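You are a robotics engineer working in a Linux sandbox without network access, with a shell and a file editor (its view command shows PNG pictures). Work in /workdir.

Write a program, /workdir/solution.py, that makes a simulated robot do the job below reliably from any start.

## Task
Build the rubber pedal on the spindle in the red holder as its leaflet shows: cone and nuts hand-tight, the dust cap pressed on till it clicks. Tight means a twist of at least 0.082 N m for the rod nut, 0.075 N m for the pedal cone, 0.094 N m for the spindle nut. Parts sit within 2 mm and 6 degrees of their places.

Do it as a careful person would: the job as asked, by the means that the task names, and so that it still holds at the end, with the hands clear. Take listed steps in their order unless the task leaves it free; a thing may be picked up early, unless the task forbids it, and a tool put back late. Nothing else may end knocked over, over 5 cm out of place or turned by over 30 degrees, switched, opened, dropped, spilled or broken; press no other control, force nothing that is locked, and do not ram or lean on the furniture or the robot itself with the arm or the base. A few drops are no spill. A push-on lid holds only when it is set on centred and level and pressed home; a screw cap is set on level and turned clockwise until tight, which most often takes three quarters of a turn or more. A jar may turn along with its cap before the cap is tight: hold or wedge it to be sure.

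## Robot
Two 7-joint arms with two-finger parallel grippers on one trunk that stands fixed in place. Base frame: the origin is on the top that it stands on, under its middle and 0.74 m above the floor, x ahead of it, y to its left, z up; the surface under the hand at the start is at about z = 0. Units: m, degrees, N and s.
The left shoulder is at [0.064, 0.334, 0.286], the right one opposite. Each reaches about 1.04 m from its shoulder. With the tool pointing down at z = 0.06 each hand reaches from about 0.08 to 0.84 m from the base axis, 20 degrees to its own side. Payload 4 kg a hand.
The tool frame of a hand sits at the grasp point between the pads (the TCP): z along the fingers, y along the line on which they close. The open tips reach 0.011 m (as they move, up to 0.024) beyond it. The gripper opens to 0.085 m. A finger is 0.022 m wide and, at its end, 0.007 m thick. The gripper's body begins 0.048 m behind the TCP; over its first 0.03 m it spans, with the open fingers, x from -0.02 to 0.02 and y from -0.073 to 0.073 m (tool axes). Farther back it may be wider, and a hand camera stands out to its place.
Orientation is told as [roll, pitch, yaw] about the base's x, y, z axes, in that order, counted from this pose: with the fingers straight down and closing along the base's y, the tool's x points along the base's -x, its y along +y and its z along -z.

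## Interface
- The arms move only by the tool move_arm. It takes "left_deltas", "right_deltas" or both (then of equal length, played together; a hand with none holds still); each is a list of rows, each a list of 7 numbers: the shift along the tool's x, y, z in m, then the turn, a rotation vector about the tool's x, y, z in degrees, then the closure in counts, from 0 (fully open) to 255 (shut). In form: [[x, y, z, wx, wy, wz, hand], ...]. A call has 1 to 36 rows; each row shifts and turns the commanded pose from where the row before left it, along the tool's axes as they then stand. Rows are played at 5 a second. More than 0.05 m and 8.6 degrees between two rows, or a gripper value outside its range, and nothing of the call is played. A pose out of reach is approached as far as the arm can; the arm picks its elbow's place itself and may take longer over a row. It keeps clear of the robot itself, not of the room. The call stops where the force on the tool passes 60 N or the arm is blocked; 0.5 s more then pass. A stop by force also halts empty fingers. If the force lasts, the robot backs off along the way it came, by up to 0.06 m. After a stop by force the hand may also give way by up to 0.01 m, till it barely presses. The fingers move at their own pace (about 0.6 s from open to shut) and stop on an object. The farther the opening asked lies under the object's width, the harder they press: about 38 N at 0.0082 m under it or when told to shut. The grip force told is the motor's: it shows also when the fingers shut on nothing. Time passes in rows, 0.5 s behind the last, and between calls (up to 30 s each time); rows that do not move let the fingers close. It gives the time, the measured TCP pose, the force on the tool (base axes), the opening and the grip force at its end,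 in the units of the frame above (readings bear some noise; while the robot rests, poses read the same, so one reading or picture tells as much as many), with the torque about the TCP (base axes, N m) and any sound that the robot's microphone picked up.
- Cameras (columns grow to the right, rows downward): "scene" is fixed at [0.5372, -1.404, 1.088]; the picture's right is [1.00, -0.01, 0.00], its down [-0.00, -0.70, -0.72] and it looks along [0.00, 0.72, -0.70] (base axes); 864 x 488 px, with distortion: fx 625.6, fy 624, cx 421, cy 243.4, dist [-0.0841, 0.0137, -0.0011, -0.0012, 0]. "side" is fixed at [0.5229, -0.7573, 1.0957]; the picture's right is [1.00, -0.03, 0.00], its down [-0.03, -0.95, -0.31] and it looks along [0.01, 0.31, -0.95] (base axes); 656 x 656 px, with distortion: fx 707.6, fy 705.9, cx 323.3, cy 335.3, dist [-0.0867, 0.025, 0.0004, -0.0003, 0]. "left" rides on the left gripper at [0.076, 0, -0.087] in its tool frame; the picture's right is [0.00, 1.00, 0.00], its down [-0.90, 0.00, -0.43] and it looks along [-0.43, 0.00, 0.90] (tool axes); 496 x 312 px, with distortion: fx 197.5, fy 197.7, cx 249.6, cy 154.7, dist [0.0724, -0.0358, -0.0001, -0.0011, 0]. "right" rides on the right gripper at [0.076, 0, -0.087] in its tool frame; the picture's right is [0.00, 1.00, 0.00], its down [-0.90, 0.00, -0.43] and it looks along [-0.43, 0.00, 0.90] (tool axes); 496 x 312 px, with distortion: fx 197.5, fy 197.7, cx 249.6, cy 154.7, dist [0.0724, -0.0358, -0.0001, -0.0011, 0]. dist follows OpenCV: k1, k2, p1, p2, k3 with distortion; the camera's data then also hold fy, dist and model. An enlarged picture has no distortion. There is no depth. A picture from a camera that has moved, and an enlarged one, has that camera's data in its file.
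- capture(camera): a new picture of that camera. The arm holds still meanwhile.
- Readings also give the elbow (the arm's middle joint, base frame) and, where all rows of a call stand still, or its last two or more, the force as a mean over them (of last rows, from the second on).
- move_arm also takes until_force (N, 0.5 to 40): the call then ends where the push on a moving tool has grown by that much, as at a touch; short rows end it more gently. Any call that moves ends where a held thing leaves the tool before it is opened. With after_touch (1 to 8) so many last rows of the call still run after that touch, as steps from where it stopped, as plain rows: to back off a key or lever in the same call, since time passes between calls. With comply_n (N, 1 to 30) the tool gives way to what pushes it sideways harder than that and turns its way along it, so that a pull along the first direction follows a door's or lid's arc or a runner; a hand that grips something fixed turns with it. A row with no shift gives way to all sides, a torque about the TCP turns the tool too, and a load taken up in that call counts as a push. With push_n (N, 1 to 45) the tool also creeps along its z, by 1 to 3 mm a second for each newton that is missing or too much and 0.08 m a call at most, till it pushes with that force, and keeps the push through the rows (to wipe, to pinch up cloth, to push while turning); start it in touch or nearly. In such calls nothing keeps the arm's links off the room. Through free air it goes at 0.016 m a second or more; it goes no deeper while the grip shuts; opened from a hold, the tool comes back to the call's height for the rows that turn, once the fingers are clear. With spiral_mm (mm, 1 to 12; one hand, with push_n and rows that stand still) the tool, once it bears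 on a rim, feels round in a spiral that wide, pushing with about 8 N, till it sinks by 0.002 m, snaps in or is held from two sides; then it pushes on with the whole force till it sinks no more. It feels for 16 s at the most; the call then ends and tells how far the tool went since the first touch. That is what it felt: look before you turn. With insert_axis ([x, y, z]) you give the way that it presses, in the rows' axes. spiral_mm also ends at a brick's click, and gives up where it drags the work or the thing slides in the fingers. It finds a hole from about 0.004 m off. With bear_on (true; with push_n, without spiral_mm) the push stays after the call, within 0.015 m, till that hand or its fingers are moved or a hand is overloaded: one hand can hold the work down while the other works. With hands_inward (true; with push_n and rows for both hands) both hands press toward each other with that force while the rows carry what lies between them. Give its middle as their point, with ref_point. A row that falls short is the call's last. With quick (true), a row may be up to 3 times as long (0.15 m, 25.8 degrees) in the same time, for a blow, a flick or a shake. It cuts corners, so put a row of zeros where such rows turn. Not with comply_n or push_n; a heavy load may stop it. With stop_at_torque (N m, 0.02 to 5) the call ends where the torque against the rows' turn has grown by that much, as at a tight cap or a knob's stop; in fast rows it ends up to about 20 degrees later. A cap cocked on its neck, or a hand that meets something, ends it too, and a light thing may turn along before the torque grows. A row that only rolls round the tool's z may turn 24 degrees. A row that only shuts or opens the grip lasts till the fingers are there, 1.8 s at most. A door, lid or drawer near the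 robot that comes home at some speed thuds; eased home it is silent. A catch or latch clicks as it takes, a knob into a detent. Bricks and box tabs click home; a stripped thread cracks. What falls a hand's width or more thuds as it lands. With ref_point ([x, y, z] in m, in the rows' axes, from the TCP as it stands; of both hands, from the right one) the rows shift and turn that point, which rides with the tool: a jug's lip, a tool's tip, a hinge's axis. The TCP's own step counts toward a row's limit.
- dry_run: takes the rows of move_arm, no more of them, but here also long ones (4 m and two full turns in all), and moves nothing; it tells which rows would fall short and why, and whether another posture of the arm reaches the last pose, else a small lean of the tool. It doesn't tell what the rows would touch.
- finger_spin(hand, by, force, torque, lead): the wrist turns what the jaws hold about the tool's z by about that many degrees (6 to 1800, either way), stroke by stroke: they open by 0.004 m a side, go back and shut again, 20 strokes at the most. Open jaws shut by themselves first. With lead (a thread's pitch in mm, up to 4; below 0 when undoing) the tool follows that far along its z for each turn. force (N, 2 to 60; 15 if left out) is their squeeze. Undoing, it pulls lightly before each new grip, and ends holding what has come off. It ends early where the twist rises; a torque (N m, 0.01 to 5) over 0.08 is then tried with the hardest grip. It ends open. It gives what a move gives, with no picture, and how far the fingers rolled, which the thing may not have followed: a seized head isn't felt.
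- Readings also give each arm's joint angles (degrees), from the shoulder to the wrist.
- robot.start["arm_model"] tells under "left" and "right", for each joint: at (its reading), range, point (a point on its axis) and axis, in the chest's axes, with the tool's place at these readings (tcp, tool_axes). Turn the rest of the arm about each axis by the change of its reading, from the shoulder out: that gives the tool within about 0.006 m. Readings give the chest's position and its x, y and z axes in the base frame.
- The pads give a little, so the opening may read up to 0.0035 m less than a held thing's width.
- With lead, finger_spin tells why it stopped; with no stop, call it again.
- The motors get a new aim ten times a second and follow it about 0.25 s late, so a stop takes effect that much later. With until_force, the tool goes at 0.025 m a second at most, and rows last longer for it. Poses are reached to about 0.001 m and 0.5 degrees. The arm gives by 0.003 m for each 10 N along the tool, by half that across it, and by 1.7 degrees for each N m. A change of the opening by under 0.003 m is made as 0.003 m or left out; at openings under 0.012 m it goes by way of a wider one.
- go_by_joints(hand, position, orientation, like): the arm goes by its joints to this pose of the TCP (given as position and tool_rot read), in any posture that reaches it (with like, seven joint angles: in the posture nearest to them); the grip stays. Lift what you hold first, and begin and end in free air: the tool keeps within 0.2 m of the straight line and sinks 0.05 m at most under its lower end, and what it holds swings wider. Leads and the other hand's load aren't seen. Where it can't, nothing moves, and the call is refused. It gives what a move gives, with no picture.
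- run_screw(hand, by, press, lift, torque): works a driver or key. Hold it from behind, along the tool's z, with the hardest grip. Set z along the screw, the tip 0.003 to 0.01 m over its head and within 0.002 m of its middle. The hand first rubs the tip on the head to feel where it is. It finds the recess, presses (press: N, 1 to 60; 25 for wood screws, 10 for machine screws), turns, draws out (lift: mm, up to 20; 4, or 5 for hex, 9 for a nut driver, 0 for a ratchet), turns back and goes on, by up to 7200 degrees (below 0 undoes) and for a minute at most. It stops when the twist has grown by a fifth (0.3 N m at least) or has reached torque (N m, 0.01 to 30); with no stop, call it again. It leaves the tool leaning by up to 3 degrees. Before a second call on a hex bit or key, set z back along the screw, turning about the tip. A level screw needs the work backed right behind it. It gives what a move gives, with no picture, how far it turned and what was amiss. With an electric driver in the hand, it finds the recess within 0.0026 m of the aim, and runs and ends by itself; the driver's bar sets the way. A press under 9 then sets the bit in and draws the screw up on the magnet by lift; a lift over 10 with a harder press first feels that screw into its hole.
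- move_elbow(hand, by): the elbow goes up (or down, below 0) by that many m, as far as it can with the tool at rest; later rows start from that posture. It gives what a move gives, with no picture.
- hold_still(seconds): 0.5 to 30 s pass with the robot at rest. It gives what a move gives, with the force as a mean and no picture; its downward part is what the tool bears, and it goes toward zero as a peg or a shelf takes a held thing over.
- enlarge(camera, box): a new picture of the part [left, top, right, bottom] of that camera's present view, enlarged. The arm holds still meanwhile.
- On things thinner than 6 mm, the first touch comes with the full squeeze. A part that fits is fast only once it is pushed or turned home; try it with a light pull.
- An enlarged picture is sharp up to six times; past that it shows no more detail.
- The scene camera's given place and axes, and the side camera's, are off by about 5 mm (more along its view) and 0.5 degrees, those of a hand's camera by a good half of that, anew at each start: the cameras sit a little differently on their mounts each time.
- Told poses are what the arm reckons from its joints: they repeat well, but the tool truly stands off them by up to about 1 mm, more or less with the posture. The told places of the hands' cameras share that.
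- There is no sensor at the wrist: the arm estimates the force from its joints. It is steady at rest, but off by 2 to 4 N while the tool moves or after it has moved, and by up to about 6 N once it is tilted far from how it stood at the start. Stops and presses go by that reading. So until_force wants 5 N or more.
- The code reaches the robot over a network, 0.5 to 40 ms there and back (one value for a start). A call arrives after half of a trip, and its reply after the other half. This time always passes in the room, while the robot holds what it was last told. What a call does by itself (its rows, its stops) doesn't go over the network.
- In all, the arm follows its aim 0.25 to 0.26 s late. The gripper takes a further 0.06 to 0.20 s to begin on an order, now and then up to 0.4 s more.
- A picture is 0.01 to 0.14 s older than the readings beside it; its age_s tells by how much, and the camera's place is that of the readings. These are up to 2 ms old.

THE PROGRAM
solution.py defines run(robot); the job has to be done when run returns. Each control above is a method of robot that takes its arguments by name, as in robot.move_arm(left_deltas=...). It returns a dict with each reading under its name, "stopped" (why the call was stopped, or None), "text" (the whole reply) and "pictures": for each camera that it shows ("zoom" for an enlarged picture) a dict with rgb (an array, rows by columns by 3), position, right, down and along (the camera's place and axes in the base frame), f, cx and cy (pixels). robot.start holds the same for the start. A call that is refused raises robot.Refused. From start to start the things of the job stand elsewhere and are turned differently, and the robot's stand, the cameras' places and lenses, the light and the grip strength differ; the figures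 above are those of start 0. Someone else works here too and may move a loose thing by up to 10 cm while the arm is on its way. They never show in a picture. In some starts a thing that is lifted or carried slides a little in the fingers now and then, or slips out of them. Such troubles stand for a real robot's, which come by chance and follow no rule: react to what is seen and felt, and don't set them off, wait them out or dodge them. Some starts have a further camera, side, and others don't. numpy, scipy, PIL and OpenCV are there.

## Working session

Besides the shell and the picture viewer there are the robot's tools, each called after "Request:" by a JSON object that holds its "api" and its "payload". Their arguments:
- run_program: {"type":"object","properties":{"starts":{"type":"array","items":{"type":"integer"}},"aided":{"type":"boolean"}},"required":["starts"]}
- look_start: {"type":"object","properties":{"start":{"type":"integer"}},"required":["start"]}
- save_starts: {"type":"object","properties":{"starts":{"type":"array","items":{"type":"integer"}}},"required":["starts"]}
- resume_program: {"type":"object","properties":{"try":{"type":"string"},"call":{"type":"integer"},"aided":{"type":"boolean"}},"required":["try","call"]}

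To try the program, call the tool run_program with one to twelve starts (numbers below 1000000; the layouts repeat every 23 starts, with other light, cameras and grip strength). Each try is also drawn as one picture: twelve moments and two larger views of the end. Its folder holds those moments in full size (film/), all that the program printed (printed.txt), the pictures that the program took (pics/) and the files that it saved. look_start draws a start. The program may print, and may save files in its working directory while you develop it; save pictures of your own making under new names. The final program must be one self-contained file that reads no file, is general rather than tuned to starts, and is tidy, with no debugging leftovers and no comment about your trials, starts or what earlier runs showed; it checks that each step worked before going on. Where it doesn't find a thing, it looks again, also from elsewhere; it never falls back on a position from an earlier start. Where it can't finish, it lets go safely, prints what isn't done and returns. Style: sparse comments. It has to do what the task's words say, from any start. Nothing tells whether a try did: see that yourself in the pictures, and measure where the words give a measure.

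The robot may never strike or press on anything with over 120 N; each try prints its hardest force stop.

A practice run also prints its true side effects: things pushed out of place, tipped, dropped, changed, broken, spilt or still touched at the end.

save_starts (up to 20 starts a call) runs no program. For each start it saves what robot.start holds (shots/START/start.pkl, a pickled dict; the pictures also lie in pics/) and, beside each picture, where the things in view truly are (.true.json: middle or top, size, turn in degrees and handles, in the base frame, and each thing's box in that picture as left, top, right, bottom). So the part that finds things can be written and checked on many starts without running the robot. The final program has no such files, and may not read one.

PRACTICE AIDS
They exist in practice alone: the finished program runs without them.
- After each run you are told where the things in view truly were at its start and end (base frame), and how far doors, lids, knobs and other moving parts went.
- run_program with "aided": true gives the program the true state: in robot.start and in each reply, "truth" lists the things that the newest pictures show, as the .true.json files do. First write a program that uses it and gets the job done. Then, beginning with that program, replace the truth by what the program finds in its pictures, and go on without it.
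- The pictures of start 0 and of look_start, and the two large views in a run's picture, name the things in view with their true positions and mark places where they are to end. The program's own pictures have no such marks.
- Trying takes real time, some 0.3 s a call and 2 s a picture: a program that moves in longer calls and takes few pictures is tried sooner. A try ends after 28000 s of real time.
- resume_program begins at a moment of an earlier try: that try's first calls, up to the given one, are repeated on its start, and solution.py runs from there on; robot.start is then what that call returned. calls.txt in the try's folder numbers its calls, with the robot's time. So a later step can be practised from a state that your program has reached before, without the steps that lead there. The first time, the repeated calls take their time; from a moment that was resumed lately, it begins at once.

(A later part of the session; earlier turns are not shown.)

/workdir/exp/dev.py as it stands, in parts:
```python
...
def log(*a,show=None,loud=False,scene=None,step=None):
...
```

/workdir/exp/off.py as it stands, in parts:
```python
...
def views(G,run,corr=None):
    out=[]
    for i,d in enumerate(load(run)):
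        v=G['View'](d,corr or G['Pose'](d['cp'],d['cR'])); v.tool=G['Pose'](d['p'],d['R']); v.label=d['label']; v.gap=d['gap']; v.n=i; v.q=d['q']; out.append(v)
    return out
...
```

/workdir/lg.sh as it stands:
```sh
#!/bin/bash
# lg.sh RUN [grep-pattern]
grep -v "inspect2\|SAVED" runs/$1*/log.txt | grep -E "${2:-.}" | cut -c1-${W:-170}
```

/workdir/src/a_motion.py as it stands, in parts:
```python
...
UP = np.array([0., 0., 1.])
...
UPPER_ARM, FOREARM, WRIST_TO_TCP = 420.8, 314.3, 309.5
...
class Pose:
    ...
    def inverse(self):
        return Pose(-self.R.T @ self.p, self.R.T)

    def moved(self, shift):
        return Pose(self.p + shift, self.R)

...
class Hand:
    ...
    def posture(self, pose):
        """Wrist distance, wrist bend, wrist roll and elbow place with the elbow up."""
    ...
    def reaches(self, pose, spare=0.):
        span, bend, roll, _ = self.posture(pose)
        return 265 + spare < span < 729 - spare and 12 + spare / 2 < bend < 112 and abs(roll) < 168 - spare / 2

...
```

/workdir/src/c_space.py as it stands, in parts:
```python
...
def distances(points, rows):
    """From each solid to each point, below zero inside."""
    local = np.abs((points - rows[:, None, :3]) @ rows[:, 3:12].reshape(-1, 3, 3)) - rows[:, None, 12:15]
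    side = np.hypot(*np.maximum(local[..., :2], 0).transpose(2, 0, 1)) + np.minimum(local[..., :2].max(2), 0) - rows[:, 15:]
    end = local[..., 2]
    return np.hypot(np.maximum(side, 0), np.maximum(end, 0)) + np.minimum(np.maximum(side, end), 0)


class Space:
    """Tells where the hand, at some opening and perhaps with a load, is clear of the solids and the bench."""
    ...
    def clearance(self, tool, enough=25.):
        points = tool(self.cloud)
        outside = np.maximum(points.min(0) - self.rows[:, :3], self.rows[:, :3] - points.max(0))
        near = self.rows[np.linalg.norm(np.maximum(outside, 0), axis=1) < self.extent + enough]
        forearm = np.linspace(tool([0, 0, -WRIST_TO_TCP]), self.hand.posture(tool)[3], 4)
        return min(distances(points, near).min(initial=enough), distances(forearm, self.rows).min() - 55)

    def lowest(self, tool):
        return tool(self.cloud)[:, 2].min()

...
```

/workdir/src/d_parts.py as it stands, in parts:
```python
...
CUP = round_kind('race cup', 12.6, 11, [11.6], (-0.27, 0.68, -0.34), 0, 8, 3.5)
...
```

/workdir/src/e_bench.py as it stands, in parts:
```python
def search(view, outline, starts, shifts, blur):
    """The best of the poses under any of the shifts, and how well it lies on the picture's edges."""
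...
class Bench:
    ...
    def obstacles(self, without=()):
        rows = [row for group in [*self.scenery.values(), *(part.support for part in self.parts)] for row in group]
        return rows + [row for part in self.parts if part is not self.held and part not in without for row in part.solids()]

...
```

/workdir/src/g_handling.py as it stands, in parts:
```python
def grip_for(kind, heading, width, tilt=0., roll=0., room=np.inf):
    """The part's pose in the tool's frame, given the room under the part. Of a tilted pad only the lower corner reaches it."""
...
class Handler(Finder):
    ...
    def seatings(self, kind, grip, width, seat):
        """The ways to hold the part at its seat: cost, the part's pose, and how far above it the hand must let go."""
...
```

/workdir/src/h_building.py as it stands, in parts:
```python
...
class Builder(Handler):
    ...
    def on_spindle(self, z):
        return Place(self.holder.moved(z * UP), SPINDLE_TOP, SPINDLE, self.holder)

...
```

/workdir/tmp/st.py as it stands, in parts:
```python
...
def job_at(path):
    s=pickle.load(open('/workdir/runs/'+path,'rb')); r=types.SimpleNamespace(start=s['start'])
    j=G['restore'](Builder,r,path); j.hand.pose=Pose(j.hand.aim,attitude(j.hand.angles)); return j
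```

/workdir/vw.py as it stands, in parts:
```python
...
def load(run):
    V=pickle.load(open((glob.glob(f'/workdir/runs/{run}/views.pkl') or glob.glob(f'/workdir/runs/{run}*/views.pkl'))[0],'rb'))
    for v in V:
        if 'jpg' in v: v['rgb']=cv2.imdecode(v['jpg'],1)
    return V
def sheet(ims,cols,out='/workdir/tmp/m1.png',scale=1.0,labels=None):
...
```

View /workdir/runs/030_start14/film.png

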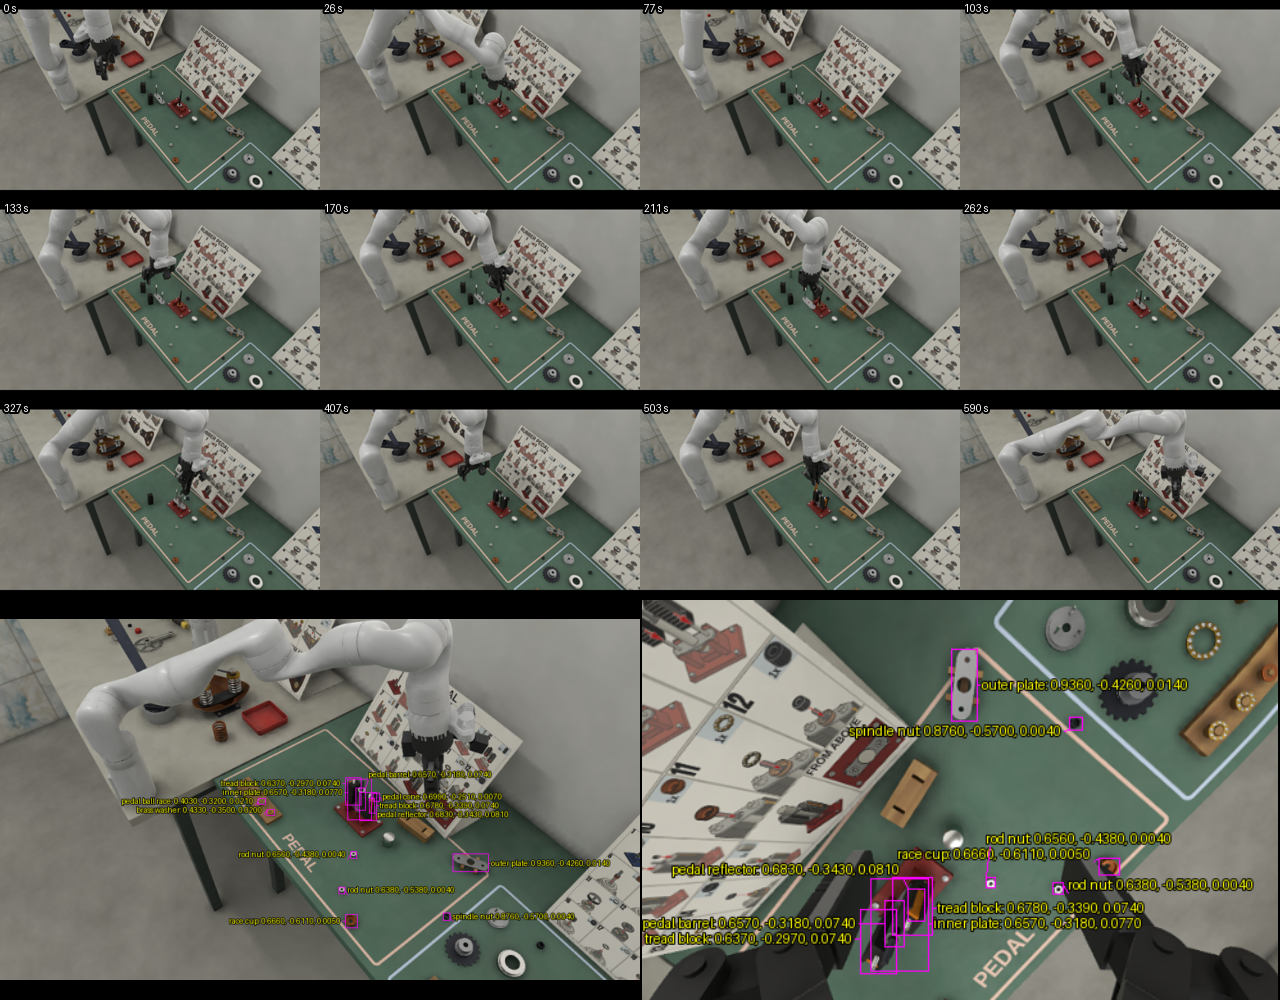

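```bash
cd /workdir; cat > tmp/t42.py <<'EOF'
from tmp.st import *
s=pickle.load(open('runs/030_start14/state_8.pkl','rb'))['start']; print(s['arm_model']['right']['range'])
for n in (13, 14, 16, 17, 19, 2, 10, 12, 5, 6, 15, 18):
    D=pickle.load(open(f'runs/030_start{n}/views.pkl','rb')); q=np.array([d['q'] for d in D])
    print(n,'min',q.min(0).round(),'max',q.max(0).round(),'q2<0:',(q[:,1]<0).sum(),'of',len(q))
    if n==14:
        for i,d in enumerate(D):
            if i<32 and i%2 or i>=32 and i%5==0: print('   ',i,d['label'][:22],d['q'],d['p'].round())
EOF
./py tmp/t42.py
```

```text
[[-175.0, 175.0], [-126.0, 126.0], [-175.0, 175.0], [2.0, 145.0], [-175.0, 175.0], [-117.0, 117.0], [-175.0, 175.0]]
13 min [ -39.  -12.  -52.   20.  -46.   17. -107.] max [ 40.  78.  34. 139.  31.  89. 159.] q2<0: 3 of 197
14 min [-175.  -73. -170.   26.  -40.   17. -135.] max [ 41.  56.  30. 138.  38.  94. 141.] q2<0: 74 of 99
    1 pano [-5.1  7.6  6.7 87.2 -1.3 70.3  2. ] [ 502. -413.  377.]
    3 pano [  13.7   48.2   19.9   57.8  -15.1   76.3 -104.7] [ 672. -274.  179.]
    5 pano [  27.2   56.5   29.6   48.9    4.5   87.4 -106.7] [ 661. -295.  188.]
    7 pano [  5.   43.3   5.8  65.9  -4.3  70.8 -47.7] [ 646. -306.  179.]
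    9 pano [ 10.8  22.1   5.6 112.4  17.6  17.1 -30.1] [ 594. -308.  188.]
    11 pano [-4.9 34.  -9.8 79.5  5.7 67.1 -4.1] [ 580. -320.  204.]
    13 pano [-10.9  44.6 -20.4  66.6  15.   71.5  42.7] [ 640. -339.  178.]
    15 pano [-19.7  40.8  -9.1  71.3 -20.6  67.2  92.3] [ 646. -349.  210.]
    17 pano [ -5.4  45.6  -4.7  56.9   3.2  77.6 103.1] [ 666. -364.  204.]
    19 pano [ 14.7  22.4  26.2  77.   -6.4  73.3 -19.6] [ 574. -374.  329.]
    21 pano [-12.5  37.8   7.2  53.9 -22.5  80.1  65.2] [ 685. -408.  319.]
    23 pano [ 29.9  13.8 -20.9  92.8  22.6  62.9 -58.1] [436. -45. 319.]
    25 0 dust seal sight [-28.   11.2 -35.  137.8  11.3  33.7  29.1] [ 291. -316.  128.]
    27 0 dust seal held [-128.6  -37.1 -157.   130.4   25.4   24.5 -130.6] [ 342. -257.   42.]
    29 0 dust seal target [-147.8  -37.5 -147.7   89.8    1.6   41.7  -54.1] [ 630. -295.  174.]
    31 0 dust seal held [-150.   -40.7 -145.2   86.    -3.8   42.3  -47.9] [ 654. -314.  168.]
    35 1 ball race hover [-142.6  -33.5 -165.9  129.    38.1   28.1 -135.1] [ 373. -288.   59.]
    40 1 ball race held [-151.7  -37.7 -145.    92.2  -13.    34.1  -23.4] [ 654. -316.  167.]
    45 2 inner plate held [-154.1  -43.7 -143.9   94.5  -31.5   52.2   64.4] [ 548. -272.   83.]
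    50 2 inner plate inspect [-169.8  -35.1 -159.    79.2  -12.8   68.1   13.6] [ 582. -324.  200.]
    55 3 barrel held [-135.2  -40.4 -149.    99.1  -26.6   48.    28.4] [ 475. -112.   82.]
    60 3 barrel inspect2 [-174.   -29.6 -167.5   87.5   -7.    63.4  -50.4] [ 547. -322.  201.]
    65 4 tread block target [-172.4  -38.7 -169.4   68.8   -6.8   72.9  -42.3] [ 621. -286.  212.]
    70 5 tread block sight [-150.3  -22.2 -139.4  111.7  -18.1   52.4   24.1] [ 430. -314.  172.]
    75 5 tread block held [-172.7  -41.3 -166.5   63.7   -9.    76.1  -39.9] [ 638. -298.  214.]
    80 6 reflector hover [-171.   -71.4 -135.6   28.4  -39.2   83.2  -26.7] [ 783. -320.   90.]
    85 6 reflector held [-165.   -50.6 -140.6   60.4  -28.2   73.8  -24.9] [ 683. -343.  173.]
    90 7 reflector hover [-172.4  -69.1 -149.5   32.3  -20.7   69.6  -30.4] [ 821. -349.   90.]
    95 7 reflector held [-149.9  -39.8 -143.4   83.4  -13.8   52.6  -39.6] [ 626. -285.  174.]
16 min [ -20.  -11.  -26.   20.  -43.   17. -129.] max [ 54.  75.  36. 139.  25.  87. 166.] q2<0: 1 of 190
17 min [ -37.  -12.  -36.   21.  -35.    8. -106.] max [ 45.  75.  47. 137.  23.  88. 135.] q2<0: 1 of 190
19 min [ -20.  -12.  -36.   20.  -43.   10. -122.] max [ 59.  81.  38. 139.  29.  90. 163.] q2<0: 1 of 203
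2 min [ -32.  -12.  -36.   15.  -30.   18. -139.] max [ 53.  84.  40. 131.  41.  90.  95.] q2<0: 1 of 143
10 min [ -36.  -15.  -38.   20.  -16.   19. -115.] max [ 53.  75.  32. 129.  35.  89. 125.] q2<0: 14 of 197
12 min [ -65.  -12.  -77.   24.  -12.   20. -129.] max [ 45.  72.  39. 129.  44.  96.  92.] q2<0: 1 of 192
5 min [ -32.  -12.  -37.   18.  -29.   22. -137.] max [ 43.  73.  39. 134.  42.  90.  95.] q2<0: 2 of 177
6 min [ -34.  -14.  -34.   15.  -29.   17. -133.] max [ 55.  79.  37. 135.  30.  91. 139.] q2<0: 1 of 192
15 min [-122.  -21. -161.   17.  -22.   18. -115.] max [ 49.  74.  28. 126.  40.  96. 104.] q2<0: 37 of 379
18 min [ -24.  -10.  -35.   20.  -46.   20. -111.] max [ 66.  78.  73. 138.  30.  89. 161.] q2<0: 1 of 201
```

```bash
cd /workdir; for s in 19 5 15 18; do echo "--- $s"; W=175 ./lg.sh 030_start$s | grep -B4 -A22 -m1 "left the tool" | grep -v "seat\|grip \|likeness"| cut -c1-150 | head -22; done
```

```text
--- 19
[247] held [0.1  0.01 0.  ] [ 0.11 -0.22 -0.03] 0.73 24.20 | true [ 0.66 -0.37  0.4 ] tilt 0 dyaw -0.4 #72
[249] held [-0.07  0.    0.07] [ 0.05 -0.07  0.01] 0.76 24.20 | true [ 0.14 -0.08  0.16] tilt 0 dyaw -0.4 #73
[250] HEARD thud
[250] STOPPED move_arm stopped in row 8 (right hand): the held thing left the tool; the commanded pose is now the measured one
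[250] TROUBLE 5 a move was stopped: stopped in row 8 (right hand): the held thing left the tool; the commanded pose is now the
[276] found tread block [594.85 -56.46  -0.3 ] -60.69 0.83
[278] sight tread block [594.21 -56.89  -0.28] -60.50 0.56 0.90 #77
[281] hover [0.6  0.77 0.08] 0.73 #78
[281] both [594.85 -56.49  -0.73] -60.69 0.65
[283] at [0.33 0.01 0.42]
[284] gap 24.20 22.00 [-1.2 -0.4  0.3]
[285] held [-0.61 -0.04 -0.  ] [-0.02  0.11 -0.06] 0.75 24.20 | true [-0.16  0.07 -0.85] tilt 0 dyaw -0.4 #79
[287] held [ 0.01 -0.01 -0.  ] [-0.    0.11 -0.02] 0.74 24.20 | true [-0.41  0.86 -0.93] tilt 0 dyaw -0.4 #80
[289] target [ 0.42 -0.24 -0.02] 0.00 0.86 #81
[291] held [-0.01 -0.    0.01] [ 0.   -0.01 -0.01] 0.80 24.20 | true [ 0.17 -0.4  -1.2 ] tilt 0 dyaw -0.1 #82
[295] held [-0.01  0.    0.01] [0.   0.   0.01] 0.81 24.20 | true [ 0.32 -0.65 -0.86] tilt 0 dyaw -0.1 #83
[295] settled [-0.07  0.11 84.68]
[296] sink 115.00 -> [-20.38  20.79 114.85] [-0.6  0.3  0.1] None
[297] sink 45.00 -> [-20.98  20.29  44.85] [-0.7  0.2  0.2] None
[298] sink 39.00 -> [-20.88  20.43  40.45] [-1.9  0.6  2.9] None
[305] inspect tread block [-1.08 -0.4   0.35] 0.16 0.70 #84
[306]   WORLD tread block [ 636. -297.   74.] holder [-29.7  -0.1  74.3] yaw 135.00 tilt 0
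--- 5
[627] held [ 0.39 -0.1   0.  ] [0.01 0.05 0.  ] 0.84 17.80 | true [-1.42  0.51  0.27] tilt 1 dyaw 0.2 #162
[629] held [-0.01 -0.01  0.06] [-0.04  0.17  0.01] 0.80 17.80 | true [-1.56  0.63  0.64] tilt 1 dyaw 0.2 #163
[630] HEARD thud
[630] STOPPED move_arm stopped in row 10 (right hand): the held thing left the tool; the commanded pose is now the measured one
[630] TROUBLE 14 a move was stopped: stopped in row 10 (right hand): the held thing left the tool; the commanded pose is now th
[631]   WORLD brass washer [ 531. -243.    1.] holder [-142.6  -37.8    1.2] yaw -68.00 tilt 0
[656] found brass washer [ 532.   -242.65   -0.21] -0.10 0.92
[658] sight brass washer [ 531.49 -242.35   -0.28] -0.10 1.00 0.98 #167
[661] hover [-0.01  0.38 -0.11] 0.89 #168
[661] both [ 531.35 -242.02   -0.63] -0.10 0.74
[663] at [-0.6  -0.28 -0.64]
[664] gap 8.50 0.00 [-1.4 -0.2  1.5]
[664] TROUBLE 14 the brass washer was not gripped
[670] sight brass washer [ 531.07 -239.57   -0.67] -0.10 0.99 0.97 #169
[673] hover [-0.19  0.45 -0.08] 0.87 #170
[673] both [ 530.91 -239.13   -0.7 ] -0.10 0.65
[677] at [-0.13  0.04 -0.73]
[678] gap 8.90 0.00 [-0.5 -0.4  1.2]
[678] TROUBLE 14 the brass washer was not gripped
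[679]   WORLD brass washer [ 530. -238.    1.] holder [-146.9  -35.     1.2] yaw -67.00 tilt 0
[684] sight brass washer [ 530.77 -236.64   -0.74] -0.10 1.00 0.92 #171
[687] hover [-0.11  0.37 -0.06] 0.88 #172
--- 15
[376] held [-0.02 -0.    0.01] [-0.02  0.    0.08] 0.46 12.00 | true [ 1.16  0.76 -0.52] tilt 0 dyaw -0.3 #112
[378] target [ 0.39  0.43 -0.01] 0.00 0.66 #113
[379] HEARD thud
[379] STOPPED move_arm stopped in row 4 (right hand): the held thing left the tool; the commanded pose is now the measured one
[379] TROUBLE 9 a move was stopped: stopped in row 4 (right hand): the held thing left the tool; the commanded pose is now the
[380]   WORLD rod nut [ 584. -415.    9.] holder [ -32.4 -120.5   10. ] yaw -141.00 tilt 2
[405] found rod nut [ 530.33 -441.19   -1.02] 9.85 0.44
[407] sight rod nut [ 529.37 -446.38   -1.02] 3.67 0.11 0.63 #117
[429] found rod nut [ 530.08 -443.99   -1.02] 23.17 0.45
[431] sight rod nut [ 531.29 -444.38   -1.02] 29.17 0.11 0.60 #121
[503] found rod nut [ 532.11 -443.19   -1.02] -30.09 0.52
[505] sight rod nut [ 531.43 -444.47   -1.02] -30.23 0.11 0.53 #132
[527] found rod nut [ 528.68 -445.11   -1.02] -0.89 0.51
[529] sight rod nut [ 529.3  -446.74   -1.02] -0.94 0.09 0.54 #136
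[652] found rod nut [ 699.57 -295.66   -1.02] -18.37 0.33
[656] sight rod nut [ 696.03 -297.73   -1.02] -12.90 0.11 0.20 #154
[656] TROUBLE 9 the rod nut was not found again
[682] found rod nut [ 744.16 -403.41   -1.02] 39.49 0.32
[684] sight rod nut [ 737.46 -398.03   -1.02] 45.53 0.14 0.13 #158
[807] found rod nut [444.2  150.99  -1.02] 24.30 0.34
[811] sight rod nut [445.21 143.37  -1.02] 24.94 0.16 0.11 #176
[884] found rod nut [ 526.89 -439.52   -1.02] -0.09 0.52
--- 18
[90] held [ 0.7 -0.2  0. ] [0.   0.02 0.01] 0.76 23.50 | true [0.68 0.07 0.16] tilt 0 dyaw 0.4 #27
[92] held [-0.    0.02  0.08] [-0.    0.04 -0.01] 0.74 23.50 | true [-0.11 -0.28 -0.28] tilt 0 dyaw 0.3 #28
[93] HEARD thud
[93] STOPPED move_arm stopped in row 30 (right hand): the held thing left the tool; the commanded pose is now the measured one
[93] TROUBLE 0 a move was stopped: stopped in row 30 (right hand): the held thing left the tool; the commanded pose is now th
[94]   WORLD dust seal [ 750. -284.   13.] holder [39.7 89.4 14.5] yaw -147.00 tilt 86
[120] found dust seal [ 782.57 -281.49   -1.55] 3.23 0.84
[122] sight dust seal [ 781.85 -280.9    -1.64] 3.23 0.89 0.95 #32
[126] hover [-0.06  0.3  -0.12] 0.80 #33
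[126] both [ 781.85 -280.89   -1.65] 3.23 0.70
[129] at [ 0.02  0.31 -0.12]
[130] gap 24.10 23.90 [-0.9  1.5 -0.3]
[131] held [ 0.19 -0.25  0.  ] [0.02 0.02 0.04] 0.70 24.10 | true [-1.01 -0.04 -1.27] tilt 0 dyaw -0.2 #34
[133] held [0.01 0.03 0.08] [-0.01  0.02 -0.01] 0.69 24.10 | true [-0.4  -0.31 -1.61] tilt 0 dyaw -0.2 #35
[135] target [-0.08 -0.03 -0.05] 0.00 1.00 #36
[137] held [-0.07 -0.04  0.02] [-0.01  0.03 -0.02] 0.67 24.10 | true [-0.6   0.05 -1.51] tilt 0 dyaw 0.2 #37
[139] held [-0.02  0.01  0.06] [-0.02  0.04 -0.03] 0.68 24.10 | true [-0.78  0.17 -0.79] tilt 0 dyaw 0.2 #38
[139] settled [  0.31  -0.21 114.44]
[140] sink 133.50 -> [ -0.07  -0.05 133.39] [-1.2  1.7 -0.3] None
[141] STOPPED move_arm stopped in row 34 (right hand): the force on the tool changed by as much as was asked; the commanded pose now lies on the row's
[141] sink 34.00 -> [ 0.73 -0.45 36.99] [-0.4  1.  -0.2] stopped in row 34 (right hand): the force on the tool changed by as much as was asked; the co
[142] sink 34.00 -> [ 0.83 -0.75 37.09] [-2.3  1.3  5. ] None
```

```bash
cd /workdir; W=170 ./lg.sh 030_start18 | sed -n '/^\[141\]/,/STEP 1 /p' | cut -c1-120; W=170 ./lg.sh 030_start18 | sed -n '/STEP 16/,$p' | grep -v STOPPED | cut -c1-130; cat > tmp/t43.py <<'EOF'
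from tmp.st import *
j=job_at('030_start2/state_11.pkl'); h=j.hand
part=[p for p in j.parts if p.kind is CUP or p.kind.name=='race cup'][0]; kind=part.kind; seat=j.on_spindle(107).seat
print(part.pose.p,h.shoulder)
for tilt in range(40,75,5):
  for heading in range(-45,50,15):
    grip=grip_for(kind,heading-part.pose.yaw,25.2,tilt,0,0); tool=part.pose@grip.inverse()
    if h.reaches(tool,3) and h.reaches(tool.moved(30*UP),3):
        sp=Space(h,j.obstacles([part]),36); s=j.seatings(kind,grip,25.2,seat)
        print(tilt,heading,np.array(h.posture(tool)[:3]),'room',round(sp.clearance(tool),1),round(sp.clearance(tool.moved(30*UP)),1),'low',round(sp.lowest(tool),1),'seat',[(round(o[0]),o[2]) for o in s[:1]])
EOF
./py tmp/t43.py
```

```text
[141] STOPPED move_arm stopped in row 34 (right hand): the force on the tool changed by as much as was asked; the comman
[141] sink 34.00 -> [ 0.73 -0.45 36.99] [-0.4  1.  -0.2] stopped in row 34 (right hand): the force on the tool changed b
[142] sink 34.00 -> [ 0.83 -0.75 37.09] [-2.3  1.3  5. ] None
[143] STOPPED move_arm stopped in row 10 (right hand): the force on the tool changed by as much as was asked; the comman
[143] sink 28.00 -> [ 0.33 -0.75 30.89] [-1.6  1.   0.4] stopped in row 10 (right hand): the force on the tool changed b
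[144] sink 28.00 -> [ 0.46 -0.71 30.89] [-3.5  2.5  4.9] None
[151] inspect dust seal [ 0.31 -0.54 -0.8 ] -0.00 0.91 #39
[151] likeness 0.91
[152]   WORLD dust seal [ 658. -319.   32.] holder [-0.  -0.7 33.5] yaw 101.00 tilt 0
[152] === STEP 1 ball race
[727] === STEP 16 dust cap
[729] sight dust cap [ 730.84 -524.67   -1.4 ] 44.66 1.00 0.93 #187
[729] grip dust cap 0.15 [-15.34  -0.    -0.  ] 29.40 room 25.00
[732] hover [-0.28 -0.24 -0.21] 0.96 #188
[732] both [ 730.84 -524.7    -1.25] 44.66 0.79
[736] at [0.04 0.3  1.04]
[737] gap 29.70 23.20 [-0.9  0.6  0.4]
[738] held [ 0.97 -0.12  0.  ] [-0.01  0.09  0.  ] 0.53 29.70 | true None #189
[740] held [-0.03 -0.02  0.06] [-0.01  0.15  0.  ] 0.54 29.70 | true None #190
[740] seat [-0.58 -0.53 -0.08] 0
[742] target [-0.18 -0.41  0.01] -0.00 1.00 #191
[744] held [-0.05 -0.03  0.02] [-0.    0.15  0.  ] 0.56 29.70 | true None #192
[746] held [-0.02 -0.    0.02] [ 0.02  0.08 -0.  ] 0.56 29.70 | true None #193
[746] settled [-0.38 -0.14 32.78]
[747] sink 123.50 -> [ -0.26  -0.34 121.99] [-1.6  0.9  0. ] None
[748] held [-0.   -0.    0.02] [ 0.01  0.05 -0.  ] 0.58 29.70 | true None #194
[748] settled [-0.06  0.07  9.96]
[749] sink 113 -> [  0.65  -0.19 119.58] [-1.2  1.3 -0.1] stopped in row 9 (right hand): the force on the tool changed by as much 
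[750] sink 113 -> [  0.42  -0.08 119.57] [-1.3 -0.1  1.2] stopped in row 7 (right hand): the force on the tool changed by as much 
[752] sink 113 -> [  1.38  -0.93 119.87] [ 0.4  0.3 -0.1] stopped in row 10 (right hand): the force on the tool changed by as much
[753] sink 113 -> [  1.28  -0.77 119.77] [-0.3  1.2  1.4] stopped in row 6 (right hand): the force on the tool changed by as much 
[755] sink 113 -> [ -1.37  -0.94 119.66] [-0.2  0.7  0.7] stopped in row 10 (right hand): the force on the tool changed by as much
[756] sink 113 -> [ -1.11  -0.88 119.56] [-0.3  0.   1.3] stopped in row 7 (right hand): the force on the tool changed by as much 
[758] sink 113 -> [  0.09   1.22 119.87] [-0.9  0.7  1.2] stopped in row 11 (right hand): the force on the tool changed by as much
[759] sink 113 -> [  0.28   1.06 119.77] [-0.1  0.   0.5] stopped in row 7 (right hand): the force on the tool changed by as much 
[761] sink 113 -> [ -0.37  -1.33 119.76] [-0.5  0.4  0.6] stopped in row 11 (right hand): the force on the tool changed by as much
[762] sink 113 -> [ -0.27  -1.43 119.76] [-1.4  0.9 -0.4] stopped in row 7 (right hand): the force on the tool changed by as much 
[764] sink 113 -> [  2.39  -0.14 115.06] [-0.8 -0.7  0.6] None
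[766] sink 113 -> [ -2.31  -0.67 119.37] [-0.3  0.4  0.2] stopped in row 11 (right hand): the force on the tool changed by as much
[767] sink 113 -> [ -2.35  -0.57 119.37] [ 1.5  1.  -0.1] stopped in row 7 (right hand): the force on the tool changed by as much 
[767] TROUBLE 16 the dust cap does not go on
[770] seat [-0.58 -0.81 -0.1 ] 0
[772] target [-0.1  -0.38 -0.01] 0.00 0.98 #195
[774] held [ 0.07 -0.01  0.07] [-0.01  0.01  0.  ] 0.44 29.70 | true None #196
[778] held [0.01 0.   0.01] [-0.01 -0.01  0.  ] 0.46 29.70 | true None #197
[778] settled [ 0.14 -0.09 32.8 ]
[779] sink 123.50 -> [ -0.82  -0.57 122.49] [-0.6  0.5  0.8] None
[781] held [ 0.02 -0.    0.  ] [-0.01 -0.02  0.  ] 0.44 29.70 | true None #198
[781] settled [ 0.29 -0.19 10.6 ]
[782] sink 113 -> [  0.88   0.   118.69] [-0.8  0.2 -0.2] stopped in row 10 (right hand): the force on the tool changed by as much
[783] sink 113 -> [  0.52  -0.1  115.09] [-1.3  1.   3.8] None
[785] sink 113 -> [  1.35  -0.8  114.79] [-1.7 -0.4  3.9] None
[786] sink 111 -> [  1.65  -0.7  114.69] [-3.5 -0.6  8.4] None
[791] HEARD snap
[791] press [-3.7 -0.4 13.2] [-0.31 -0.17 -1.08] snap
[797] inspect dust cap [ 0.21 -0.23  0.04] 0.00 0.75 #199
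[797] likeness 0.98
[1011.42 -367.69   -0.46] [  62.3 -334.8  285.9]
45 0 [722.78  29.88   5.06] room -4.7 -4.7 low 4.7 seat [(14, 0)]
50 -15 [712.85  24.05 -43.56] room -15.8 -5.3 low 4.6 seat [(17, 0)]
50 0 [704.51  16.09   8.88] room -7.5 -7.5 low 4.6 seat [(17, 0)]
50 15 [718.74  28.91  49.35] room 0.2 -0.7 low 4.6 seat [(17, 0)]
55 -15 [698.2   16.86 -70.06] room -19.7 -11.9 low 4.6 seat [(16, 0)]
55 15 [704.65  22.04  71.92] room -1.4 -1.2 low 4.6 seat [(16, 0)]
60 -30 [721.39  35.78 -85.12] room -31.5 -14.8 low 4.5 seat [(20, 0)]
60 -15 [ 686.67   15.95 -106.29] room -19.2 -18.9 low 4.5 seat [(20, 0)]
60 15 [693.61  20.54  99.59] room -7.0 -1.4 low 4.5 seat [(20, 0)]
65 -30 [ 715.32   35.41 -100.3 ] room -35.2 -17.8 low 4.4 seat [(22, 0)]
65 -15 [ 678.58   20.24 -132.56] room -18.4 -17.7 low 4.4 seat [(22, 0)]
65 15 [685.94  23.42 122.5 ] room -8.0 -2.6 low 4.4 seat [(22, 0)]
70 -30 [ 712.55   37.27 -112.4 ] room -37.9 -27.2 low -3.2 seat [(24, 0)]
70 -15 [ 674.26   26.44 -146.36] room -20.1 -16.7 low -3.2 seat [(24, 0)]
70 15 [681.93  28.46 136.94] room -6.8 -3.4 low -3.2 seat [(24, 0)]
```

```bash
cd /workdir; cat > tmp/t44.py <<'EOF'
import re,sys,glob,collections
res=collections.defaultdict(list)
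for f in sorted(glob.glob(f'runs/{sys.argv[1]}_start*/log.txt')):
    s=f.split('start')[1].split('/')[0]; step=None
    for l in open(f):
        m=re.search(r'=== STEP (\d+) (.*)',l)
        if m: step=(int(m[1]),m[2]); res[step].append([s,0,0,''])
        elif step and '] sink' in l: res[step][-1][1]+=1
        elif step and '] press' in l: res[step][-1][2]+=1
        elif step and '] tighten' in l:
            m=re.search(r'tighten (\S+) (.*?) \[\s*(\S+).*gap (\S+) (\S+) (\S+)',l); res[step][-1][3]+=f" {'T' if 'torque' in m[2] else m[2][:5]}{float(m[3]):.0f}/{float(m[5])-float(m[4]):.1f}"
for k,v in res.items(): print(f'{k[0]:2} {k[1]:12}',' '.join(f"{s}:{a}{'p'*p}{t}" for s,a,p,t in v))
EOF
python3 tmp/t44.py 030; for s in 13 16 17 19 12 6; do W=110 ./lg.sh 030_start$s | sed -n '/STEP 16/,$p' | grep -E "sink|settled|press|HEARD" | tail -n +3 | cut -c1-75 | tr '\n' ';' | sed 's/  */ /g' | cut -c1-520; echo; done
```

```text
 0 dust seal    10:3 12:3 13:3 14:4 15:3 16:4 17:3 18:5 19:3 2:4 5:3 6:3
 1 ball race    10:3 12:3 13:3 14:3 15:3 16:3 17:3 18:3 19:3 2:3 5:3 6:3
 2 inner plate  10:4 12:3 13:3 14:3 15:3 16:3 17:3 18:3 19:3 2:3 5:3 6:3
 3 barrel       10:3 12:3 13:3 14:3 15:3 16:3 17:3 18:3 19:3 2:3 5:3 6:3
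 4 tread block  10:3 12:3 13:3 14:3 15:3 16:3 17:3 18:3 19:3 2:3 5:3 6:3
 5 tread block  10:3 12:3 13:3 14:3 15:3 16:3 17:3 18:4 19:3 2:3 5:3 6:3
 6 reflector    10:5 12:4 13:4 14:4 15:4 16:4 17:4 18:4 19:4 2:4 5:4 6:4
 7 reflector    10:4 12:4 13:4 14:4 15:4 16:4 17:4 18:4 19:4 2:4 5:4 6:4
 8 outer plate  10:3 12:4 13:4 14:0 15:4 16:3 17:4 18:3 19:4 2:3 5:4 6:4
 9 rod nut      10:2 T-58/1.1 12:2 T-35/0.0 13:2 T-15/0.0 15:0 16:2 T-22/0.0 17:2 T-14/0.0 18:2 T-47/0.3 19:2 None-90/0.0 None-90/0.0 T-2/0.0 2:2 T-9/0.0 5:2 T-29/0.8 6:2 T-28/0.0
10 rod nut      10:4 12:2 None-90/0.0 T-4/0.3 13:2 T-5/0.0 16:2 T-25/0.0 17:2 T-4/0.0 18:2 T-4/0.0 19:2 T-15/0.0 2:5 T-48/0.8 5:2 T-16/0.0 6:2 None-90/0.0 T-9/0.0
11 race cup     12:3 13:3 16:3 17:4 18:4 19:3 2:0 5:4 6:3
12 ball race    12:2 13:3 16:3 17:3 18:3 19:3 5:4 6:3
13 cone         12:3 T-9/0.0 13:3 T-10/0.0 16:3 T-6/0.0 17:3 T-4/0.0 18:3 T-33/0.0 19:3 T-9/0.0 5:3 T-11/0.0 6:3 T-3/0.0
14 brass washer 12:2 13:2 16:2 17:2 18:4 19:2 5:0 6:2
15 spindle nut  12:2 T-28/0.6 13:2 T-60/0.4 16:2 T-17/0.3 17:2 T-9/0.0 18:2 T-39/0.3 19:2 None-90/1.9 T-2/0.4 6:2 T-68/0.4
16 dust cap     12:5 13:3p 16:3p 17:3p 18:19p 19:3p 6:3p
[739] settled [ 0.08 -0.31 10.98];[740] sink 113 -> [ 0.06 0. 112.35] [-1. 0.3 1.1] None;[741] sink 111 -> [ 0.22 0. 112.25] [-1.2 0.2 2.8] None;[746] HEARD snap;[746] press [-4.5 0.5 15.6] [ 0.5 -0.73 -1.1 ] snap;

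[707] settled [ 0.04 -0.24 10.87];[708] sink 113 -> [ -0.72 -0.25 112.86] [ 2.7 -1.1 1.4] None;[709] sink 111 -> [ -0.15 -0.05 112.77] [ 1.7 -1.3 4.2] None;[714] HEARD snap;[714] press [-0.7 1.3 10.9] [-0.49 -0.11 -1.28] snap;

[703] settled [ 0.31 0.16 11.14];[704] sink 113 -> [ 0.51 0.12 113.02] [-0.9 -2.4 -0.7] None;[705] sink 111 -> [ 0.81 -0.05 112.51] [-1.2 -2. 1.4] None;[710] HEARD snap;[710] press [-5.6 -1.7 13.7] [ 0.6 0.55 -1.4 ] snap;

[796] settled [ 0.42 -0.03 11.19];[797] sink 113 -> [ -0.42 -0.66 112.7 ] [ 0.2 -3.3 0. ] None;[798] sink 111 -> [ 0.45 -0.23 112.92] [-0.3 -3. 3.2] None;[803] HEARD snap;[803] press [-4.5 -1.8 12.6] [-0.71 -0.02 -1.52] snap;

[701] settled [-0.26 0.12 10.38];[702] sink 113 -> [ 0.37 0.07 116.57] [-0.7 0.9 6.1] None;[704] sink 113 -> [ 1.27 -0.1 116.97] [-1.7 0.8 6. ] None;[706] sink 113 -> [ -1.13 -0.03 112.47] [-0.1 1.4 1.2] None;[707] sink 111 -> [ -0.77 -0.03 112.37] [-0.5 0.7 3.7] None;[708] HEARD snap;

[709] settled [-0.31 0.24 11.06];[710] sink 113 -> [ 0.46 0.53 114.82] [ 2. -0.5 -0.3] None;[711] sink 111 -> [ 0.56 0.53 114.42] [-0.1 -0.4 5.5] None;[716] HEARD snap;[716] press [-0.5 -0.6 14.5] [ 1.34 -0.19 -1.18] snap;
```

```bash
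cd /workdir; cat > tmp/t43.py <<'EOF'
from tmp.st import *
j=job_at('030_start2/state_11.pkl'); h=j.hand
part=[p for p in j.parts if p.kind.name=='race cup'][0]; kind=part.kind; seat=j.on_spindle(107).seat
rows=np.array(j.obstacles([part]))
for tilt,heading,roll in ((45,0,0),(45,5,0),(45,10,0),(50,15,0),(50,10,0),(50,20,0),(55,20,0),(55,25,0),(60,25,0),(45,0,8),(45,0,-8),(45,10,8),(45,10,-8),(50,10,-8),(50,10,8)):
    grip=grip_for(kind,heading-part.pose.yaw,25.2,tilt,roll,0); tool=part.pose@grip.inverse()
    sp=Space(h,rows,36); d=distances(tool(sp.cloud),rows); r,i=np.unravel_index(d.argmin(),d.shape)
    fore=np.linspace(tool([0,0,-WRIST_TO_TCP]),h.posture(tool)[3],4)
    print(tilt,heading,roll,np.array(h.posture(tool)[:3]),'room %.1f'%d.min(),'pt',sp.cloud[i],tool(sp.cloud[i]).round(),'solid',r,'fore %.1f'%(distances(fore,rows).min()-55))
print(np.array(j.scenery['leaflet'])[:,[0,1,2,12,13,14]], len(j.scenery['holder']))
D=load('030_start2'); print([(i,v['label']) for i,v in enumerate(D) if v['label'].startswith('11')][:3])
EOF
./py tmp/t43.py; python3 vw.py 030_start2 "[19,20]" 1 0.8
```

```text
45 0 0 [722.78  29.88   5.06] room -4.7 pt [-10.   -67.66 -52.  ] [ 958. -300.   59.] solid 12 fore 88.9
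45 5 0 [724.82  31.83  17.06] room -3.8 pt [ 10.   -67.66 -72.  ] [ 953. -305.   87.] solid 12 fore 93.0
45 10 0 [729.1   36.12  26.76] room -2.4 pt [-10.   -67.66 -72.  ] [ 933. -313.   73.] solid 9 fore 96.6
50 15 0 [718.74  28.91  49.35] room 0.2 pt [ 10.   -67.66 -72.  ] [ 936. -318.   82.] solid 9 fore 100.5
50 10 0 [711.56  22.93  41.56] room -2.9 pt [-10.   -67.66 -72.  ] [ 928. -314.   67.] solid 9 fore 93.9
50 20 0 [728.21  36.73  52.7 ] room 1.2 pt [-10.   -67.66 -52.  ] [ 935. -324.   54.] solid 9 fore 106.1
55 20 0 [714.99  29.19  71.91] room -1.4 pt [-10.   -67.66 -52.  ] [ 931. -325.   49.] solid 13 fore 103.8
55 25 0 [727.64  37.84  69.12] room -2.6 pt [-10.   -67.66 -52.  ] [ 928. -332.   49.] solid 9 fore 108.1
60 25 0 [718.31  34.1   86.63] room -3.1 pt [-10.   -67.66 -52.  ] [ 925. -333.   43.] solid 9 fore 104.6
45 0 8 [728.72  35.8   22.22] room -3.1 pt [-10.   -67.66 -72.  ] [ 938. -314.   79.] solid 9 fore 98.1
45 0 -8 [724.55  31.75 -15.13] room -15.2 pt [-10.   -67.66 -72.  ] [ 951. -288.   65.] solid 12 fore 79.4
45 10 8 [745.16  49.2   33.83] room 1.9 pt [-10.   -67.66 -52.  ] [ 943. -322.   65.] solid 9 fore 106.5
45 10 -8 [720.36  27.91   9.74] room -9.4 pt [ 10.   -67.66 -72.  ] [ 952. -297.   80.] solid 12 fore 87.3
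50 10 -8 [702.77  14.83  14.03] room -4.9 pt [-10.   -67.66 -52.  ] [ 949. -300.   47.] solid 12 fore 79.1
50 10 8 [728.16  36.71  47.58] room 1.4 pt [-10.   -67.66 -52.  ] [ 939. -323.   59.] solid 9 fore 106.8
[[ 815.59 -151.09  129.71  211.      4.    150.  ]
 [ 857.48 -109.16  102.59  211.     15.    103.05]
 [ 846.87 -119.77   76.64  211.     30.     77.1 ]
 [ 836.27 -130.38   50.69  211.     45.     51.15]
 [ 825.67 -140.99   24.74  211.     60.     25.2 ]
 [ 817.19 -149.48    3.98  211.     72.      4.44]
 [1044.78   78.3   599.54  900.    200.    600.  ]] 9
[(137, '11 race cup sight'), (138, '11 race cup sight'), (139, '11 race cup sight')]
```

View /workdir/tmp/m1.png

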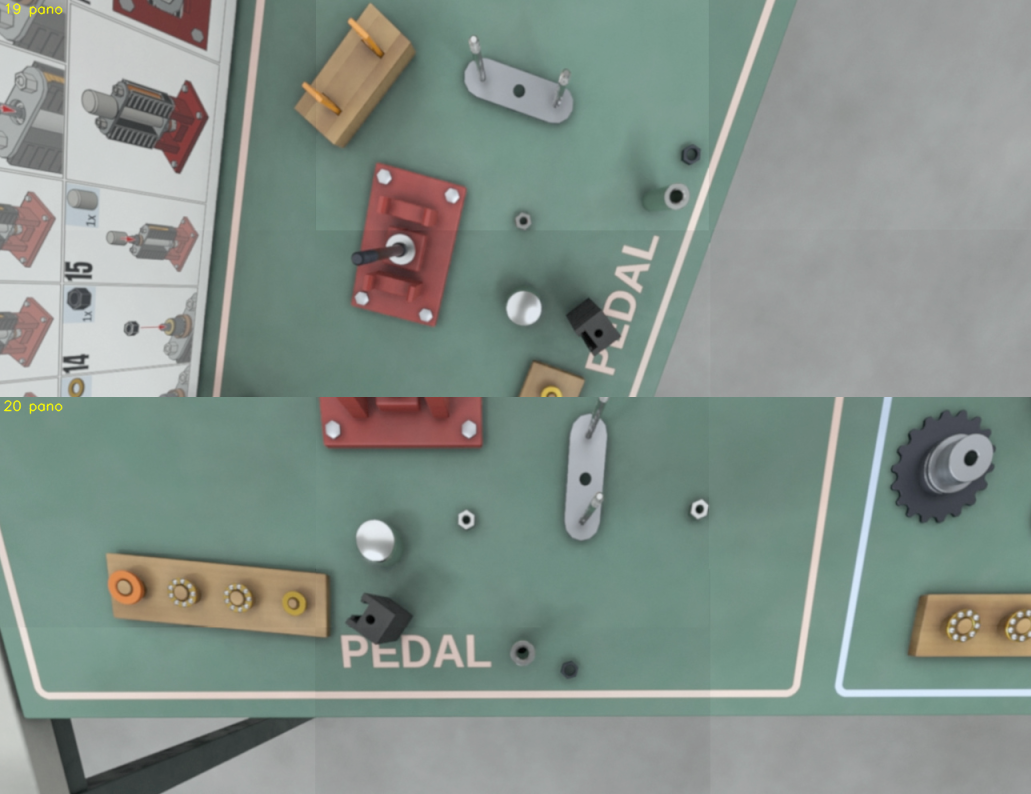

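```bash
cd /workdir; cat > tmp/t45.py <<'EOF'
from vw import *
V=load('030_start2'); sheet([V[17]['rgb'],V[18]['rgb'],cv2.cvtColor(cv2.resize(cv2.imread(sorted(glob.glob('runs/030_start2/snap_11_*'))[0]),(760,496)),cv2.COLOR_BGR2RGB)],1,scale=0.7)
EOF
python3 tmp/t45.py; python3 - <<'EOF'
import json,glob,numpy as np
for s in range(20):
    T=json.load(open(f'/workdir/shots/{s}/pics/000_scene.true.json'))['things']
    far=[(t['name'],[round(1000*c) for c in t['centre'][:2]],round(1000*np.hypot(t['centre'][0]-.064,t['centre'][1]+.334))) for t in T if np.hypot(t['centre'][0]-.064,t['centre'][1]+.334)>0.86]
    print(s,far)
EOF
```

```text
0 []
1 [('outer plate', [921, -482], 870)]
2 [('outer plate', [918, -447], 861), ('race cup', [1012, -367], 949)]
3 []
4 [('rod nut', [998, -404], 937)]
5 []
6 [('outer plate', [903, -532], 862)]
7 [('outer plate', [951, -418], 891), ('race cup', [923, -514], 878)]
8 [('rod nut', [948, -593], 921)]
9 [('rod nut', [968, -435], 910)]
10 [('pedal cone', [957, -478], 905)]
11 []
12 []
13 []
14 [('outer plate', [936, -426], 877)]
15 []
16 []
17 [('pedal cone', [941, -426], 882)]
18 []
19 []
```

View /workdir/tmp/m1.png

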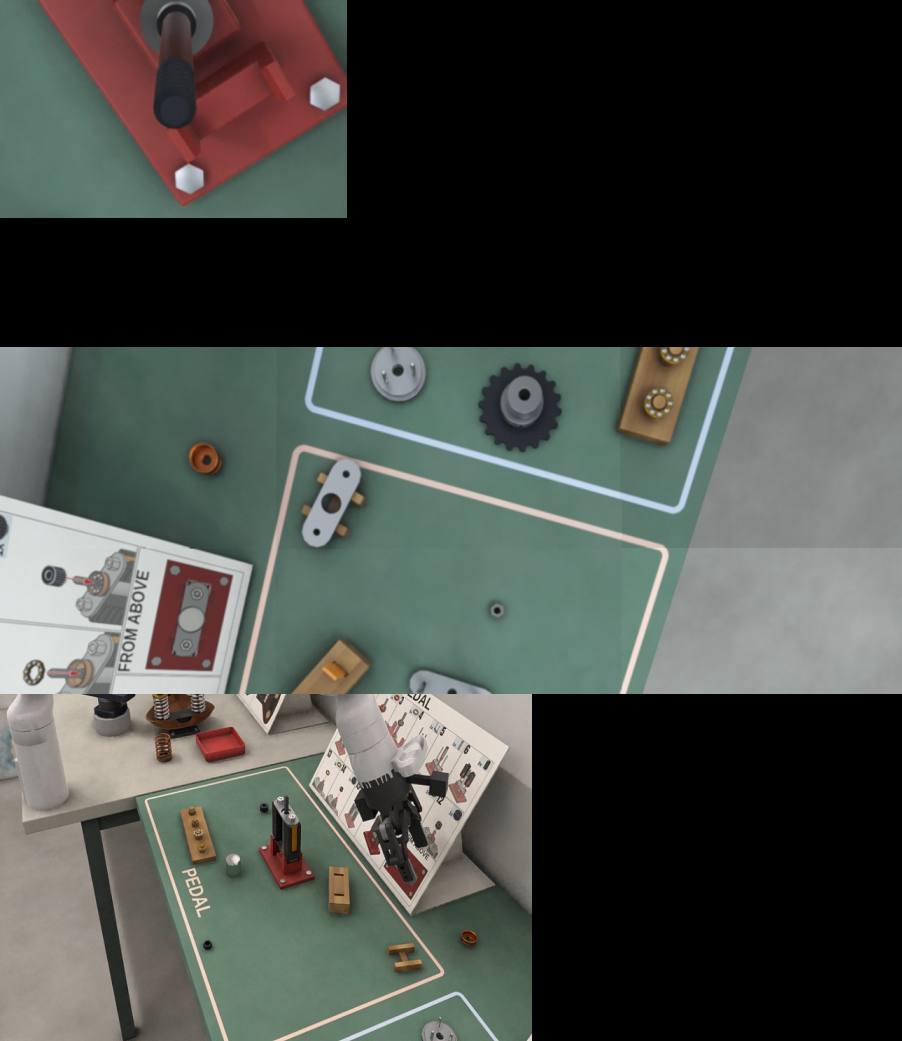

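```bash
cd /workdir; cp -r src tmp/src_030; cat > tmp/t46.py <<'EOF'
# overlay the hand cloud on a scene picture
from tmp.st import *
s=pickle.load(open('runs/030_start2/state_11.pkl','rb'))['start']
import glob
print(sorted(glob.glob('runs/030_start2/pics/*'))[:5], len(glob.glob('runs/030_start2/pics/*')))
print(s['pictures'].keys())
for cam in s['pictures']:
    if cam in('left','right'): continue
    c=s['pictures'][cam]; h=Hand(types.SimpleNamespace(start=s),'right')
    print(cam,h.pose.p,h.gap)
EOF
./py tmp/t46.py; ls exp
```

```text
['runs/030_start2/pics/000_left.json', 'runs/030_start2/pics/000_left.png', 'runs/030_start2/pics/000_right.json', 'runs/030_start2/pics/000_right.png', 'runs/030_start2/pics/000_scene.json'] 434
dict_keys(['scene', 'right', 'left', 'side'])
scene [ 421.7 -464.1  404. ] 85.3
side [ 421.7 -464.1  404. ] 85.3
base.py
dev.py
e1.py
e10.py
e11.py
e12.py
e13.py
e14.py
e15.py
e2.py
e3.py
e4.py
e5.py
e6.py
e7.py
e8.py
e9.py
fit.py
full.py
off.py
```

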